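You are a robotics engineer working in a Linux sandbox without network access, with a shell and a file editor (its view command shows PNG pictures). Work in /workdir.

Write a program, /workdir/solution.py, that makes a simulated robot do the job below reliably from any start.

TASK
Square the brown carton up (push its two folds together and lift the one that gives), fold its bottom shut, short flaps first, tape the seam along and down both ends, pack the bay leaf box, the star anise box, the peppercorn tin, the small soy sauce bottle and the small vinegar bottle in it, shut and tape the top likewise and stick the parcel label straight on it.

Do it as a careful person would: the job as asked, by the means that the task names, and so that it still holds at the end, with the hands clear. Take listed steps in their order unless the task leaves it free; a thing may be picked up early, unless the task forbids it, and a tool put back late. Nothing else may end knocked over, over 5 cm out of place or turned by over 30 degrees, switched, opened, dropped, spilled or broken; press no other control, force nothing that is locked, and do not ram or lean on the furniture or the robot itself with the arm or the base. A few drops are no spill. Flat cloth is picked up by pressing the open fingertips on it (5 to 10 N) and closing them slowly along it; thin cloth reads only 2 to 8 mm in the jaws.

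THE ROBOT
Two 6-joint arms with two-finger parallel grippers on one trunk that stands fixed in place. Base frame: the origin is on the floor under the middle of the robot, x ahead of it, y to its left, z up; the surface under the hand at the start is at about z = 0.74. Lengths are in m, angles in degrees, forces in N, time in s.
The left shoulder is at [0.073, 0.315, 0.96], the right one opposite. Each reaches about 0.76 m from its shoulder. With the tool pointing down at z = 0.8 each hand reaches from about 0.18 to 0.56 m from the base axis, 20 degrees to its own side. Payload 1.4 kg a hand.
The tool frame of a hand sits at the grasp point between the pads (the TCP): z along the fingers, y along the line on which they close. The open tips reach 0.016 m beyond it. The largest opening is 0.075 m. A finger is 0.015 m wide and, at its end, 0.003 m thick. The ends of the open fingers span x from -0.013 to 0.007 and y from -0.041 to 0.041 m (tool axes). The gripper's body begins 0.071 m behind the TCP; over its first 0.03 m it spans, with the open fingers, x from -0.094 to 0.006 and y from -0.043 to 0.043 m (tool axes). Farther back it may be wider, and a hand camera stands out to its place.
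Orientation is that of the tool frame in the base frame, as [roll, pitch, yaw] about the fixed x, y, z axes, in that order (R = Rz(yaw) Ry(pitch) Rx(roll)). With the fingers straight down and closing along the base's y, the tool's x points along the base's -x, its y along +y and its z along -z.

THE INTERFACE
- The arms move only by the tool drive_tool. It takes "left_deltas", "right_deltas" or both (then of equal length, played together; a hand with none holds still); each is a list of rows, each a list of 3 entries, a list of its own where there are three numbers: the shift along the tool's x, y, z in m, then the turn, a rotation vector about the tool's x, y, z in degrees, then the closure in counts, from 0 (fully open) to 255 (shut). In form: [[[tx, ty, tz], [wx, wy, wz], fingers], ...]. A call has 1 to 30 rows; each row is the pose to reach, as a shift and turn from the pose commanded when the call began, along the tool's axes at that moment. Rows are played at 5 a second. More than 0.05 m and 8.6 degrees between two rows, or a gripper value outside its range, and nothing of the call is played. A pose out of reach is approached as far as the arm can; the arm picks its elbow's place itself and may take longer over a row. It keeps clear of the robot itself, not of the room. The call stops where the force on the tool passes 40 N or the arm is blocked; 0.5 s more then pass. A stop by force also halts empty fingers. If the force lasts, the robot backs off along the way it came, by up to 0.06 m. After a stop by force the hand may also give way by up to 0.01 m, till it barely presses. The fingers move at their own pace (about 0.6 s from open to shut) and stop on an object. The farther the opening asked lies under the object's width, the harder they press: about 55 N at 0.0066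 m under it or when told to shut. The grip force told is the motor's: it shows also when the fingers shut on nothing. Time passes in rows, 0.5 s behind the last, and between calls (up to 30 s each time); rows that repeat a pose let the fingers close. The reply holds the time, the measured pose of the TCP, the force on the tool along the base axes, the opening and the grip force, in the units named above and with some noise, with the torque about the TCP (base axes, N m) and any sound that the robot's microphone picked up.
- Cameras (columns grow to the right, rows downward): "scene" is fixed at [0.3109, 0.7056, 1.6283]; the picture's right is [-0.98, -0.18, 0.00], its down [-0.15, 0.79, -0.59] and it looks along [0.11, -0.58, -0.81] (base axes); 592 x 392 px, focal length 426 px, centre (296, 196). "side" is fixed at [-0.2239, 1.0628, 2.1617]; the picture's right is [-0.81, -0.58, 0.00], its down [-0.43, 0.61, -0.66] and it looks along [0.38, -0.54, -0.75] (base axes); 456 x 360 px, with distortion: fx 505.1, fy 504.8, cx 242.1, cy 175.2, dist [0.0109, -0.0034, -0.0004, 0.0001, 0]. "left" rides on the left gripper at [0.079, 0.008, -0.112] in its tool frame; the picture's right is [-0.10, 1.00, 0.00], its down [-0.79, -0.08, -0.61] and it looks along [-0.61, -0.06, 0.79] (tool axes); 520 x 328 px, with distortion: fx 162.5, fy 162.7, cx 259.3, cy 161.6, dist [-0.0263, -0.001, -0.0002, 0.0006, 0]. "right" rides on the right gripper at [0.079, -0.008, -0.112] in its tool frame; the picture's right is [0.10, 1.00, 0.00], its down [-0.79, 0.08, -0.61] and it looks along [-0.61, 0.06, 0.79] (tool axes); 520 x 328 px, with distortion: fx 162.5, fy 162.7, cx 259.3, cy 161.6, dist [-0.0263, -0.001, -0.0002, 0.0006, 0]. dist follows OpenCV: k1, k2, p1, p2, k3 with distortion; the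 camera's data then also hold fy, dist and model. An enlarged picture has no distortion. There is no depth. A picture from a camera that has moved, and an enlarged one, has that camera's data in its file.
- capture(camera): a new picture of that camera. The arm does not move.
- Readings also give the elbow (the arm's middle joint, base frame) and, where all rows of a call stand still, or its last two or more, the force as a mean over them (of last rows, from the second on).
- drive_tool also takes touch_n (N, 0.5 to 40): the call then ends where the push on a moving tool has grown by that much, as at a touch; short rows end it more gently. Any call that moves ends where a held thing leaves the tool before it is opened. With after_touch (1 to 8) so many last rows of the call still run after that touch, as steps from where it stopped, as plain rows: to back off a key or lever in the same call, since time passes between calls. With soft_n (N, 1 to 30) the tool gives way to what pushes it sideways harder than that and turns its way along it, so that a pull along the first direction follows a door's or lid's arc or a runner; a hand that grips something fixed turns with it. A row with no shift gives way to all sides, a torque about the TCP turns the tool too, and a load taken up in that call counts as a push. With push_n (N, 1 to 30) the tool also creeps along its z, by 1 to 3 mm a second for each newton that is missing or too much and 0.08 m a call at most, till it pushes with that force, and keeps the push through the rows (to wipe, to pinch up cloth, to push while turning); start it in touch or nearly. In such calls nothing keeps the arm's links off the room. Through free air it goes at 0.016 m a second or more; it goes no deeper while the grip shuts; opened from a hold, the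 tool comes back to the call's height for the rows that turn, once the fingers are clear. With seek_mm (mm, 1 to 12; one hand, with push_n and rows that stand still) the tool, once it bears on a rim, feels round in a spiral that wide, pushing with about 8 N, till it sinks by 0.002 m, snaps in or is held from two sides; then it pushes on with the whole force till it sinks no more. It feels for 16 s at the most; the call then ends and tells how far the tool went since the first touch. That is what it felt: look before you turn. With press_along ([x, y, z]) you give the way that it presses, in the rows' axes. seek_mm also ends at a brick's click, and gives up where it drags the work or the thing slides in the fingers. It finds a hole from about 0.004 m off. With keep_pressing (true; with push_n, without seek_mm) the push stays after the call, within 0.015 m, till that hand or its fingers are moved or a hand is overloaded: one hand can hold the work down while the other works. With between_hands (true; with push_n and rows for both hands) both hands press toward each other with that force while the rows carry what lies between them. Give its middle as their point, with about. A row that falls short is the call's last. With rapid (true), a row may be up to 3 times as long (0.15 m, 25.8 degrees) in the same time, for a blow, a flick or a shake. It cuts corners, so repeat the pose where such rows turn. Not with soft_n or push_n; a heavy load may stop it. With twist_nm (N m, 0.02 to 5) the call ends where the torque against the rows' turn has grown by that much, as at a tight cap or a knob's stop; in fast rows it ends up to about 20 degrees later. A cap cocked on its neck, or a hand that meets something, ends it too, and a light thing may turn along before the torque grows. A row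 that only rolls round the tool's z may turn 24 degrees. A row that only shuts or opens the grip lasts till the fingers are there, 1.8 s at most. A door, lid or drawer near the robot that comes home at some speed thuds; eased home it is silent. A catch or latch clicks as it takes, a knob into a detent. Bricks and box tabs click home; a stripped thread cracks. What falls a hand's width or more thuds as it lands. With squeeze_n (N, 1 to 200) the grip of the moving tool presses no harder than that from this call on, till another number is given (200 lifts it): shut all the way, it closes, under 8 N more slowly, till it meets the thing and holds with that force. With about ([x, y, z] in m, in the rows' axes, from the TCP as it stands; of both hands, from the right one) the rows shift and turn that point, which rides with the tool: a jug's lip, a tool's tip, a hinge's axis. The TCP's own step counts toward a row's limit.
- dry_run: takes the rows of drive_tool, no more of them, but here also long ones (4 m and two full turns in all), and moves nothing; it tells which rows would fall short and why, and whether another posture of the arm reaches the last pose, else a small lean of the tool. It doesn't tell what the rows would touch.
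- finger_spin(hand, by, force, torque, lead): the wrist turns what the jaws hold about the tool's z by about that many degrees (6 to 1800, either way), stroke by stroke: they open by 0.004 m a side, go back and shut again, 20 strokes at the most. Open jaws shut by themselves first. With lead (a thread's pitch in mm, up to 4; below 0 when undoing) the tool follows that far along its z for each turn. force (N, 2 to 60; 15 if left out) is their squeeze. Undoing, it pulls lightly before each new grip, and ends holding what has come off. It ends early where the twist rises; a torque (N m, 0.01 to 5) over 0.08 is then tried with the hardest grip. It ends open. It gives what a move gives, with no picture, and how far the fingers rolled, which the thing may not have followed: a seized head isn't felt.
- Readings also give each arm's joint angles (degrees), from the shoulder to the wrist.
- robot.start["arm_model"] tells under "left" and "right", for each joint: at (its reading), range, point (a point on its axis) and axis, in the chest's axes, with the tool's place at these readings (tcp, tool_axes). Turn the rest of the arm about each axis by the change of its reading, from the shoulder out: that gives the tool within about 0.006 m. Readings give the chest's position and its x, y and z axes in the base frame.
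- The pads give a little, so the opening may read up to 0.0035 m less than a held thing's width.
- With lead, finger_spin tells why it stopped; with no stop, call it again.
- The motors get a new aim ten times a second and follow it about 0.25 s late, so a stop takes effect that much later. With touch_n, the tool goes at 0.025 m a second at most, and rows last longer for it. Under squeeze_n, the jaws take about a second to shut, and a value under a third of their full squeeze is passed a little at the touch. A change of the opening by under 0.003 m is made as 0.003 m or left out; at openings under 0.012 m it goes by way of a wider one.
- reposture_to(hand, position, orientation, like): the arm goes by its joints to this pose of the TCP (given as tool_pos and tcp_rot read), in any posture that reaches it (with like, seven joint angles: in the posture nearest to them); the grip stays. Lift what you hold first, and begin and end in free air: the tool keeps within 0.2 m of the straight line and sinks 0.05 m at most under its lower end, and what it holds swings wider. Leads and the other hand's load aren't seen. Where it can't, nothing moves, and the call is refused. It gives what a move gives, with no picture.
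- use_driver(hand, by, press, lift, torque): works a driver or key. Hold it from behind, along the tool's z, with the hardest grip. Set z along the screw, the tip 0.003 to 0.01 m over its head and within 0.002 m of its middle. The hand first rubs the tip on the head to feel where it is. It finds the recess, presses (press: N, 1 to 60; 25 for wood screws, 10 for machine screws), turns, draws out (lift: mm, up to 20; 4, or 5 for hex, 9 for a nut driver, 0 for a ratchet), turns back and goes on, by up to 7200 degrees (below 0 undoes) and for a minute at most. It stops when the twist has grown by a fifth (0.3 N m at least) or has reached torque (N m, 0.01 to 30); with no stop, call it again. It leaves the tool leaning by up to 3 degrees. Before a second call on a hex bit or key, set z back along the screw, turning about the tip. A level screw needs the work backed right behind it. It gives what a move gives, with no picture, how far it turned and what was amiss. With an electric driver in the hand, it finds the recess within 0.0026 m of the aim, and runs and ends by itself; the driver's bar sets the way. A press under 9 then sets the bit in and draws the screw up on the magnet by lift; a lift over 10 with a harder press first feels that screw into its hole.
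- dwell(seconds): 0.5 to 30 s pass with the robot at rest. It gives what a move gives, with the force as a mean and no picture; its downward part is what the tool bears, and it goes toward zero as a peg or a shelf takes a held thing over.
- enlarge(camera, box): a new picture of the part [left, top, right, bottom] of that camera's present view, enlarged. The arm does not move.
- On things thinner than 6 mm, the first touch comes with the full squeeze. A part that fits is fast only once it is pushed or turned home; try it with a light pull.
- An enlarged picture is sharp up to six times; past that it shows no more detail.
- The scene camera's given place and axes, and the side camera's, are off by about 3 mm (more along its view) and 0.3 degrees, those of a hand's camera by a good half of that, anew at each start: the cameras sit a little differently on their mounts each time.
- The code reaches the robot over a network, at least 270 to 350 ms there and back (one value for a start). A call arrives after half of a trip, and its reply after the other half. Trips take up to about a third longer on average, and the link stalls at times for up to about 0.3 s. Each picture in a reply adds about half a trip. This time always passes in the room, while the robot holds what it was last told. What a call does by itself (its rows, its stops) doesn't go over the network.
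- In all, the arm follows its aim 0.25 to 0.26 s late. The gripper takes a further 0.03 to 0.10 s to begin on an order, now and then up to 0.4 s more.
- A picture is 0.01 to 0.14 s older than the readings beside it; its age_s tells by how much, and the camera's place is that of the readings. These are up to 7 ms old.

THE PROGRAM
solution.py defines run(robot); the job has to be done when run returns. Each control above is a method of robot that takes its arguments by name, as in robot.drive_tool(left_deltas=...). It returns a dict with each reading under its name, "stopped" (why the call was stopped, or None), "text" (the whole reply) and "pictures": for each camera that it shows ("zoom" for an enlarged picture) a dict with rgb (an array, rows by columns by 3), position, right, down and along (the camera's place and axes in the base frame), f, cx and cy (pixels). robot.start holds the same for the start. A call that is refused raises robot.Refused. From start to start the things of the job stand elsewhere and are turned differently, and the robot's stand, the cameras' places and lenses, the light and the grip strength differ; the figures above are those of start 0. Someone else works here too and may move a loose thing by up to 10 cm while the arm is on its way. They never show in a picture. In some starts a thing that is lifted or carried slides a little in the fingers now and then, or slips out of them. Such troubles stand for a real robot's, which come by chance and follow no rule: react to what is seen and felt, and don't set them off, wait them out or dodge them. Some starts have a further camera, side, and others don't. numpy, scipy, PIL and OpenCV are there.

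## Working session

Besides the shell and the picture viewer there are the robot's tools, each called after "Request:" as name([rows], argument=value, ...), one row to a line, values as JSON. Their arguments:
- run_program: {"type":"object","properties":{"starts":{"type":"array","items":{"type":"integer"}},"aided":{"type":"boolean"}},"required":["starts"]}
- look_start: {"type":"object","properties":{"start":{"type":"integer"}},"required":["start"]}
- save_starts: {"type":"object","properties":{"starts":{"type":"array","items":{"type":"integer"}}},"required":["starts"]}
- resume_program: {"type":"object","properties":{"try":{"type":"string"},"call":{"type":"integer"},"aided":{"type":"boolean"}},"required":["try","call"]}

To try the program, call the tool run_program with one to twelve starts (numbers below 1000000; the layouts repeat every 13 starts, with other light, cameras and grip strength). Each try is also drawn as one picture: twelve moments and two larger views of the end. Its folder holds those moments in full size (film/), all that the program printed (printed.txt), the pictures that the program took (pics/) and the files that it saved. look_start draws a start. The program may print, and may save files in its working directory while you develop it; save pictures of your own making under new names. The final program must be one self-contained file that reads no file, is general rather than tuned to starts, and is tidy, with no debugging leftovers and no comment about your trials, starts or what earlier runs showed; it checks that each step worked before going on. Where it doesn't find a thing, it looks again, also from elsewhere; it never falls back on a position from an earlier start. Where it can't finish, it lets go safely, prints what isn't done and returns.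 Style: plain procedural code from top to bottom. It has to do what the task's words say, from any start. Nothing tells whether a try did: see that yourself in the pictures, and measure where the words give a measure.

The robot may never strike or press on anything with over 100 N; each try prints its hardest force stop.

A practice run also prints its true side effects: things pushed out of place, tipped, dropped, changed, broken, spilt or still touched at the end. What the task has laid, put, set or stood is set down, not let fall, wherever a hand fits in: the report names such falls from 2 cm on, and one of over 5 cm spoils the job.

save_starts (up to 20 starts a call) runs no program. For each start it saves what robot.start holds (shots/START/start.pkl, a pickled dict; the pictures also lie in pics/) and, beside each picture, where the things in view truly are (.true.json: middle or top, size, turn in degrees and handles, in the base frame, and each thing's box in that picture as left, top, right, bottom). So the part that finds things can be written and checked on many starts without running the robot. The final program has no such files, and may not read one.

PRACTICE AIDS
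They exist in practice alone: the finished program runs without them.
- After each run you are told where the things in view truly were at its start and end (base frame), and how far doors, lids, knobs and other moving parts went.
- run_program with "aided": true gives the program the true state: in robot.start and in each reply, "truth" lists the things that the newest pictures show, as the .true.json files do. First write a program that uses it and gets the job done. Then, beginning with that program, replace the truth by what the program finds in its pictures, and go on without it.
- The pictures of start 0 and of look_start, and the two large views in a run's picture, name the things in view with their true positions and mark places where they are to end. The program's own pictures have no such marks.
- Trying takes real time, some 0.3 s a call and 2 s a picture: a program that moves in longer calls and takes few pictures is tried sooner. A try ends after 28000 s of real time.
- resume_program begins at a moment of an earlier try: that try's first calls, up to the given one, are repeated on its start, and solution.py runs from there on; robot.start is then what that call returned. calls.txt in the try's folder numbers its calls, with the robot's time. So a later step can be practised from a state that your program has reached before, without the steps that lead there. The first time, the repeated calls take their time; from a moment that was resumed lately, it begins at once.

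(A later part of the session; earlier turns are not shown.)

```bash
cd /workdir; ls; wc -l new/*.py dev/*.py; cat new/a_base.py new/b_arm.py new/c_move.py
```

```text
__pycache__
dev
exp
last.sh
mk.py
new
old
pics
runs
shots
solution.py
src
start0
tmp
x
   119 new/a_base.py
   177 new/b_arm.py
   157 new/c_move.py
   220 new/d_see.py
   225 new/e_things.py
    63 new/f_shapes.py
    98 new/g_room.py
   111 new/g_sight.py
    66 new/h_gun.py
   150 new/i_open.py
   162 new/j_flaps.py
   126 new/k_tape.py
   164 new/l_turn.py
   157 new/m_pack.py
   140 new/n_label.py
    37 new/z_run.py
   104 dev/dev.py
     7 dev/stub.py
  2283 total
"""Squares up a carton, tapes its bottom, packs five goods in it, tapes its top and labels it."""
import itertools
import math

import cv2
import numpy as np
from scipy.spatial.transform import Rotation as Rot

HANDS = ("left", "right")
SIDE = {"left": 1, "right": -1}
OTHER = {"left": "right", "right": "left"}
X, Y, UP = np.eye(3)
NONE = np.zeros(3)
TABLE = 0.74
S = {}


class Trouble(Exception):
    """A step that did not work."""


class FellShort(Trouble):
    """A move that the robot did not take to its end."""


# ---------------------------------------------------------------- poses

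def unit(v):
    v = np.asarray(v, float)
    return v / np.linalg.norm(v, axis=-1, keepdims=True)


def sin(degrees):
    return np.sin(np.radians(degrees))


def cos(degrees):
    return np.cos(np.radians(degrees))


def wrap(degrees, period=360):
    return (degrees + period / 2) % period - period / 2


def rot(axis, degrees):
    """The turn about a unit axis, for one angle or for many."""
    K = np.array([[0, -axis[2], axis[1]], [axis[2], 0, -axis[0]], [-axis[1], axis[0], 0]])
    a = np.radians(degrees)[..., None, None]
    return np.eye(3) + np.sin(a) * K + (1 - np.cos(a)) * (K @ K)


def pose(p=NONE, R=np.eye(3)):
    p = np.asarray(p, float)
    T = np.zeros(np.broadcast_shapes(p.shape[:-1], R.shape[:-2]) + (4, 4))
    T[..., :3, :3], T[..., :3, 3], T[..., 3, 3] = R, p, 1
    return T


def inv(T):
    return pose(-T[:3, :3].T @ T[:3, 3], T[:3, :3].T)


def apply(T, p):
    return np.asarray(p, float) @ T[:3, :3].T + T[:3, 3]


def moved(T, shift):
    return pose(T[..., :3, 3] + shift, T[..., :3, :3])


def backed(T, distance):
    return T @ pose([0, 0, -distance])


def rotvec(R):
    return np.degrees(Rot.from_matrix(R).as_rotvec())


def nudge(six):
    """The pose of a small shift (m) and turn (radians)."""
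    return pose(six[:3], Rot.from_rotvec(six[3:]).as_matrix())


def aim(along, closing):
    """Tool axes for fingers that point along one direction and close along another."""
    z = unit(along)
    y = unit(np.asarray(closing, float) - z * np.dot(closing, z))
    return np.column_stack([np.cross(y, z), y, z])


def leaning(heading, tilt, roll=0.0):
    """Tool axes for fingers that lean from straight down toward a heading; with no roll they close across it."""
    return rot(UP, heading) @ rot(Y, -tilt) @ np.diag([-1.0, 1, -1]) @ rot(UP, roll)


def placed(x, y, z, yaw):
    return pose([x, y, z], rot(UP, yaw))


def yaw_of(T):
    return math.degrees(math.atan2(T[1, 0], T[0, 0]))


def blend(A, B, s):
    w = Rot.from_matrix(A[:3, :3].T @ B[:3, :3]).as_rotvec()
    return pose(A[:3, 3] + s * (B[:3, 3] - A[:3, 3]), A[:3, :3] @ Rot.from_rotvec(w * s).as_matrix())


def apart(A, B):
    """The distance and the angle between two poses."""
    return np.linalg.norm(B[:3, 3] - A[:3, 3]), np.linalg.norm(rotvec(A[:3, :3].T @ B[:3, :3]))


def line(A, B, step=0.03, turn=7.0):
    distance, angle = apart(A, B)
    n = max(1, math.ceil(distance / step), math.ceil(angle / turn))
    return [blend(A, B, (i + 1) / n) for i in range(n)]


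# ---------------------------------------------------------------- the arms and the room they need

JOINTS = [0, 1, 3, 4, 5, 6]
STIFFNESS = np.array([80.0, 80, 80, 10, 10, 10])
TIP = np.array([-0.003, 0.0, 0.016])
WRIST = np.array([-0.044, 0.0, -0.1663])
UPPER, FORE, KNEE, NECK = 0.264, 0.245, 0.06, 0.0741
READ, ARM = {}, {}


def load_arms(start):
    """READ holds the arms as their motors tell them, ARM as they truly are once they have been measured."""
    chest = pose(start["chest position"], np.array(start["chest axes"], float).T)
    for hand in HANDS:
        model = start["arm_model"][hand]
        low, high = np.array(model["range"], float)[JOINTS].T
        READ[hand] = dict(
            side=SIDE[hand], at=np.array(model["at"], float)[JOINTS], low=low, high=high, off=np.zeros(6), seat=pose(),
            point=apply(chest, np.array(model["point"])[JOINTS]), axis=unit(np.array(model["axis"])[JOINTS]) @ chest[:3, :3].T,
            tool=chest @ pose(model["tcp"], Rot.from_matrix(np.array(model["tool_axes"], float).T).as_matrix()))
        ARM[hand] = dict(READ[hand], mount=pose())


def forward(arm, q):
    """Tool poses, joint points and joint axes for one set of joint angles or for many."""
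    turns = np.asarray(q, float) + arm["off"] - arm["at"]
    T, points, axes = arm["seat"] + np.zeros(turns.shape[:-1] + (4, 4)), [], []
    for j, (point, axis) in enumerate(zip(arm["point"], arm["axis"])):
        points.append(T[..., :3, :3] @ point + T[..., :3, 3])
        axes.append(T[..., :3, :3] @ axis)
        R = rot(axis, turns[..., j])
        T = T @ pose(point - R @ point, R)
    return T @ arm["tool"], np.stack(points, -2), np.stack(axes, -2)


def postures(arm, T):
    """Joint angles, their distance from the joints' ends and balls that fill the links, for many tool poses."""
    T = inv(arm["seat"]) @ T
    R, foot = T[:, :3, :3], np.r_[arm["point"][0, :2], arm["point"][1, 2]]
    wrist = T[:, :3, 3] + R @ WRIST
    h = np.arctan2(wrist[:, 1] - foot[1], wrist[:, 0] - foot[0])
    out, across = np.column_stack([np.cos(h), np.sin(h), 0 * h]), np.column_stack([-np.sin(h), np.cos(h), 0 * h])
    yaw = np.arcsin(np.clip((R[:, :, 2] * across).sum(1), -1, 1))
    pitch = np.arctan2(-R[:, 2, 2], (R[:, :, 2] * out).sum(1))

    def slope(angle):
        return out * np.sin(angle)[:, None] + UP * np.cos(angle)[:, None]

    top, shoulder = slope(pitch), foot + 0.02 * out
    roll = np.arctan2((R[:, :, 1] * top).sum(1), -(R[:, :, 0] * top).sum(1))
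    joint4 = wrist - NECK * slope(pitch + math.pi / 2)
    r, z, fore = ((joint4 - shoulder) * out).sum(1), joint4[:, 2] - foot[2], math.hypot(FORE, KNEE)
    bend = np.arccos(np.clip((r ** 2 + z ** 2 - UPPER ** 2 - fore ** 2) / (2 * UPPER * fore), -1, 1))
    lean = np.arctan2(r, z) - np.arctan2(fore * np.sin(bend), UPPER + fore * np.cos(bend))
    third, side = bend + math.atan2(KNEE, FORE), arm["side"]
    q = np.degrees(np.column_stack([-side * h, lean, third, pitch - lean - third + math.pi / 2, math.pi / 2 + side * yaw, -side * roll])) - arm["off"]
    room = np.minimum(np.minimum(q - arm["low"], arm["high"] - q).min(1), q[:, 2] - 30)
    elbow = shoulder + UPPER * slope(lean)
    knee = elbow + KNEE * slope(lean + third - math.pi / 2)
    links = [wrist + 0.045 * top, wrist + 0.065 * top, joint4 + 0.012 * across, joint4 - 0.012 * across, (joint4 + wrist) / 2 + 0.02 * top, elbow]
    links += [joint4 + s * (knee - joint4) for s in np.linspace(0.15, 1, 6)]
    return q, room, apply(arm["seat"], np.stack(links, 1))


LINK_RADII = np.array([0.036, 0.036, 0.04, 0.04, 0.033, 0.055] + [0.037] * 6)


def inverse(arm, T):
    return postures(arm, T[None])[0][0]


def beads(a, b, radius, end_radius=None, n=None):
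    """A row of balls (x, y, z, radius) from one point to another."""
    n = n or max(2, math.ceil(np.linalg.norm(np.subtract(b, a)) / max(radius, 0.012)) + 1)
    return np.column_stack([np.linspace(a, b, n), np.linspace(radius, end_radius or radius, n)])


def hand_balls(opening):
    """Balls that fill the gripper and its camera, in the tool frame."""
    parts = []
    for side in (-1, 1):
        y = side * opening / 2
        parts.append(beads([0.003, y + side * 0.002, 0.014], [-0.005, y + side * 0.013, -0.062], 0.002, 0.012, 7))
        parts.append(beads([-0.009, y + side * 0.002, 0.014], [-0.076, y + side * 0.013, -0.062], 0.002, 0.012, 8))
        parts.append(beads([-0.016, y + side * 0.007, -0.02], [-0.04, y + side * 0.013, -0.062], 0.007, 0.012, 3))
    parts += [beads([x, -0.031, -0.086], [x, 0.031, -0.086], 0.016, n=4) for x in (-0.008, -0.044, -0.080)]
    parts += [beads([-0.044, 0, -0.115], [-0.044, 0, -0.17], 0.033), beads([0.0, 0, -0.125], [0.06, 0, -0.12], 0.008, n=5), [[0.085, 0, -0.119, 0.021]]]
    return np.vstack(parts)


def carried(T, balls):
    return np.column_stack([apply(T, balls[:, :3]), balls[:, 3:]])


def outline(hand, T):
    """A few big balls round a hand and its arm, for the other hand to keep off."""
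    own = np.array([[-0.006, 0, -0.002, 0.018], [-0.02, 0, -0.035, 0.032], [-0.044, 0, -0.08, 0.06], [-0.044, 0, -0.14, 0.038],
                    [0.03, 0, -0.122, 0.02], [0.085, 0, -0.119, 0.022]])
    links = postures(ARM[hand], T[None])[2][0]
    return np.vstack([carried(T, own), np.column_stack([links, LINK_RADII]), beads(ARM[hand]["point"][0], links[5], 0.052, n=5)])


def block(T, low, high):
    """A box between two corners in frame T, as the inverse of its middle's pose and its half sizes."""
    low, high = np.asarray(low, float), np.asarray(high, float)
    return inv(T @ pose((low + high) / 2)).astype(np.float32), (np.abs(high - low) / 2).astype(np.float32)


TRUNK = [block(pose(), [-0.15, -0.45, 0.8], [0.163, 0.45, 0.915]), block(pose(), [-0.12, -0.05, 0.9], [-0.012, 0.05, 1.8])]


def gaps(points, blocks):
    """Distances from points to the nearest block, below zero inside it."""
    flat = points.reshape(-1, 3).T.astype(np.float32)
    least = np.ones(flat.shape[1], np.float32)
    for back, half in blocks:
        d = np.abs(back[:3, :3] @ flat + back[:3, 3:]) - half[:, None]
        least = np.minimum(least, np.sqrt((np.maximum(d, 0) ** 2).sum(0)) + np.minimum(d.max(0), 0))
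    return least.reshape(points.shape[:-1])


def ease(hand, T, blocks, balls=(), opening=0.0, load=None, spare=0.02, touch=0.022):
    """How freely an arm takes each of many tool poses: 1 with room to spare, 0 at a joint's end or a touch.

    The fingertips may come as near as they like, by the measure of touch; load holds balls for what is in the hand."""
    q, room, links = postures(ARM[hand], T)
    score = np.minimum(np.minimum(room / 14, 0.55 + room / 90), 1)
    fit = np.flatnonzero(score > -0.5)
    own = hand_balls(opening)
    radii = own[:, 3] - np.clip(touch - 0.25 * np.hypot(own[:, 0] - TIP[0], own[:, 2] - TIP[2]), 0, 1)
    if load is not None:
        own, radii = np.vstack([own, load]), np.r_[radii, load[:, 3]]
    middles = np.concatenate([T[fit, None, :3, 3] + own[:, :3] @ T[fit, :3, :3].transpose(0, 2, 1), links[fit]], 1)
    clear = (gaps(middles, list(blocks) + TRUNK) - np.r_[radii, LINK_RADII]).min(1)
    for ball in balls:
        clear = np.minimum(clear, (np.linalg.norm(middles - ball[:3], axis=2) - np.r_[own[:, 3], LINK_RADII]).min(1) - ball[3] - 0.005)
    score[fit] = np.minimum(score[fit], clear / spare)
    return score


def passage(hand, A, B, blocks, balls, opening, load):
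    """Tool poses from A to B along a curve of joint angles that keeps clear of everything, and the least room on the way."""
    arm = ARM[hand]
    qa, qb = inverse(arm, A), inverse(arm, B)

    def curves(bends, n):
        s = np.linspace(0, 1, n)[None, :, None]
        return qa + s * (qb - qa) + sum(np.sin((k + 1) * math.pi * s) * bends[:, None, k] for k in range(3))

    def judge(bends, n=24):
        q = curves(bends, n)
        T = forward(arm, q)[0]
        score = ease(hand, T.reshape(-1, 4, 4), blocks, balls, opening, load, 0.04, 0.0).reshape(len(bends), n)
        P = T[..., :3, 3]
        want = np.minimum(1, np.minimum(*[np.maximum(score[:, [i]], 0) + np.linalg.norm(P - P[:, [i]], axis=2) / 0.07 for i in (0, -1)]))
        lack = np.maximum(want - score, 0)
        steps = np.linalg.norm(np.diff(P, axis=1), axis=2) + np.linalg.norm(np.diff(q, axis=1), axis=2) / 500
        return 3 * (lack ** 2).sum(1) + 3 * lack.max(1) + n * (steps ** 2).sum(1), lack.max(1), score[:, 1:-1].min(1)

    dice, best = np.random.default_rng(0), np.zeros((3, 6))
    cost, lack, room = (v[0] for v in judge(best[None]))
    for turn in range(24):
        if lack < min(0.05 * (turn + 1), 0.45):
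            break
        spread = np.outer([1, 0.4, 0.15], [14, 18, 22, 25, 20, 20]) * 0.75 ** (turn % 8)
        bends = best + spread * dice.normal(size=(48, 3, 6)) * dice.uniform(0.2, 1.3, (48, 1, 1))
        costs, lacks, rooms = judge(bends)
        k = costs.argmin()
        if costs[k] < cost:
            best, cost, lack, room = bends[k], costs[k], lacks[k], rooms[k]
    T = forward(arm, curves(best[None], 200)[0])[0]
    turns = Rot.from_matrix(T[1:, :3, :3] @ T[:-1, :3, :3].transpose(0, 2, 1)).magnitude()
    way = np.r_[0, np.cumsum(np.maximum(np.linalg.norm(np.diff(T[:, :3, 3], axis=0), axis=1) / 0.035, turns / 0.125))]
    s = np.linspace(0, 1, math.ceil(way[-1]) + 3)[1:-1]
    return list(T[np.searchsorted(way, way[-1] * (s - 0.06 * np.sin(2 * math.pi * s)))]) + [B], room


# ---------------------------------------------------------------- moving

WIDE = 0.075
MOST_LAG = (0.125, 22.0)  # a tool that stays farther behind its command counts as blocked


def begin(robot):
    load_arms(robot.start)
    S.update(robot=robot, reply=robot.start, things={}, opening=dict.fromkeys(HANDS, WIDE), trim=dict.fromkeys(HANDS, NONE))
    S.update(load=dict.fromkeys(HANDS), weight=dict.fromkeys(HANDS, (0, NONE)))
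    S.update(sent={hand: read_pose(hand) for hand in HANDS}, told={hand: read_pose(hand) for hand in HANDS})


def read_pose(hand):
    reply = S["reply"]
    return pose(reply[hand + "_tool_pos"], Rot.from_euler("xyz", reply[hand + "_tcp_rot"], degrees=True).as_matrix())


def truly(hand, T):
    return forward(ARM[hand], inverse(READ[hand], T))[0]


def as_read(hand, T):
    """The pose to ask for so that the tool, with the weight it bears, truly comes to T; kept within the joints' ends."""
    arm, (weight, middle) = READ[hand], S["weight"][hand]
    q = inverse(ARM[hand], pushing(hand, T, weight * UP, np.cross(T[:3, :3] @ middle, weight * UP)) if weight else T)
    return forward(arm, np.clip(q, np.maximum(arm["low"] + 1.5, [-999, -999, 19, -999, -999, -999]), arm["high"] - 1.5))[0]


def here(hand):
    return truly(hand, read_pose(hand))


def told(hand):
    return S["told"][hand]


def tip_of(hand):
    return apply(here(hand), TIP)


def width(hand):
    return S["reply"][hand + "_grip_width"]


def tip_at(place, R, point=TIP):
    return pose(place - R @ point, R)


def play(paths, **options):
    """Plays lists of tool poses, one list for each hand that moves; a stop on the way is trouble."""
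    fine = {hand: [S["sent"][hand]] for hand in paths}
    for i in range(max(len(path) for path in paths.values())):
        legs = {hand: (fine[hand][-1], as_read(hand, path[min(i, len(path) - 1)])) for hand, path in paths.items()}
        n = max(len(line(A, B, 0.045, 8.0)) for A, B in legs.values())
        for hand, (A, B) in legs.items():
            fine[hand] += [blend(A, B, (k + 1) / n) for k in range(n)]
    for first in range(1, len(fine[hand]), 30):
        rows = {}
        for hand, path in fine.items():
            closure = round(255 * (1 - S["opening"][hand] / WIDE))
            deltas = [inv(path[first - 1]) @ T for T in path[first:first + 30]]
            rows[hand + "_deltas"] = [[D[:3, 3].tolist(), rotvec(D[:3, :3]).tolist(), closure] for D in deltas]
            S["sent"][hand] = path[first:first + 30][-1]
        S["reply"] = S["robot"].drive_tool(**rows, **options)
        after_call(paths)  #dbg
        why = S["reply"]["stopped"] or ("out of reach" if "out of reach" in S["reply"]["text"] else None)
        if why:
            for hand in HANDS if S["reply"]["stopped"] else paths:
                S["sent"][hand], S["told"][hand] = read_pose(hand), here(hand)
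            raise (Trouble if S["reply"]["stopped"] else FellShort)(f"the arm stopped ({why})")
    S["told"].update({hand: path[-1] for hand, path in paths.items()})


def route(hand, goals, step=0.03, turn=7.0):
    return [T for A, B in zip([told(hand)] + list(goals), goals) for T in line(A, B, step, turn)]


def go(hand, *goals, step=0.03, turn=7.0):
    play({hand: route(hand, goals, step, turn)})


def together(goals, step=0.025, turn=7.0):
    play({hand: route(hand, way, step, turn) for hand, way in goals.items()})


def settle(hand, T, tries=2):
    """Makes up for the joints' friction until the tool rests at T."""
    for _ in range(tries):
        now, C = here(hand), told(hand)
        if np.linalg.norm(apply(T, TIP) - apply(now, TIP)) < 0.002:
            break
        go(hand, moved(C, apply(T, TIP) - apply(now, TIP)))


def jaws(hand, opening, **options):
    S["opening"][hand] = opening
    play({hand: [told(hand)] * 2}, **options)


def wait(seconds):
    S["reply"] = S["robot"].dwell(seconds=seconds)


def way_to(hand, T, blocks, opening=None, other=None):
    """A clear path for a hand, past the other hand where it is or where it is said to be."""
    opening = S["opening"][hand] if opening is None else opening
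    balls = outline(OTHER[hand], here(OTHER[hand]) if other is None else other)
    if S["load"][OTHER[hand]] is not None:
        balls = np.vstack([balls, carried(here(OTHER[hand]), S["load"][OTHER[hand]])])
    path, room = passage(hand, told(hand), T, blocks, balls, max(opening, width(hand)), S["load"][hand])
    if room < 0.2: log("  travel", hand, "room", round(room, 2))  #dbg
    S["opening"][hand], S["trim"][hand] = opening, NONE
    return path


def travel(hand, T, blocks, opening=None):
    """Takes a hand to T along a clear path; where the robot cuts that short, it plans anew from there."""
    for tries_left in (2, 1, 0):
        try:
            return play({hand: way_to(hand, T, blocks, opening)})
        except FellShort:
            log("  fell short", hand, mm(apart(here(hand), T)[0]))  #dbg
            if not tries_left:
                raise


def pushing(hand, T, force=NONE, moment=NONE):
    """The pose to ask for so that the soft joints hold the tool at T while it gives this force and moment."""
    q = inverse(ARM[hand], T)
    _, points, axes = forward(ARM[hand], q)
    torque = np.cross(axes, T[:3, 3] - points) @ force + axes @ moment
    return forward(ARM[hand], q + np.degrees(torque / STIFFNESS))[0]


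def effort(T, force=NONE, moment=NONE, free=NONE, point=TIP):
    """What a hand is to do: be at T and push; along free, the work decides where its point comes to rest."""
    return T, force, moment, free, point


def servo(efforts, step=0.008):
    """One step of pushing, for one hand or both; learns from where they come to rest and returns by how much they miss."""
    goals, misses = {}, {}
    for hand, (T, force, moment, _, _) in efforts.items():
        goal = moved(pushing(hand, T, force, moment), S["trim"][hand])
        goals[hand] = [blend(T, goal, 1 / max(1, *np.divide(apart(T, goal), MOST_LAG)))]
    together(goals, step, 5.0)
    for hand, (T, _, _, free, point) in efforts.items():
        misses[hand] = miss = apply(here(hand), point) - apply(T, point)
        S["trim"][hand] = np.clip(S["trim"][hand] - 0.7 * (miss - free * (miss @ free)), -0.035, 0.035)
    return misses


def rest_pose(hand):
    return pose([0.27, SIDE[hand] * 0.33, 1.0], leaning(0, 22))
```

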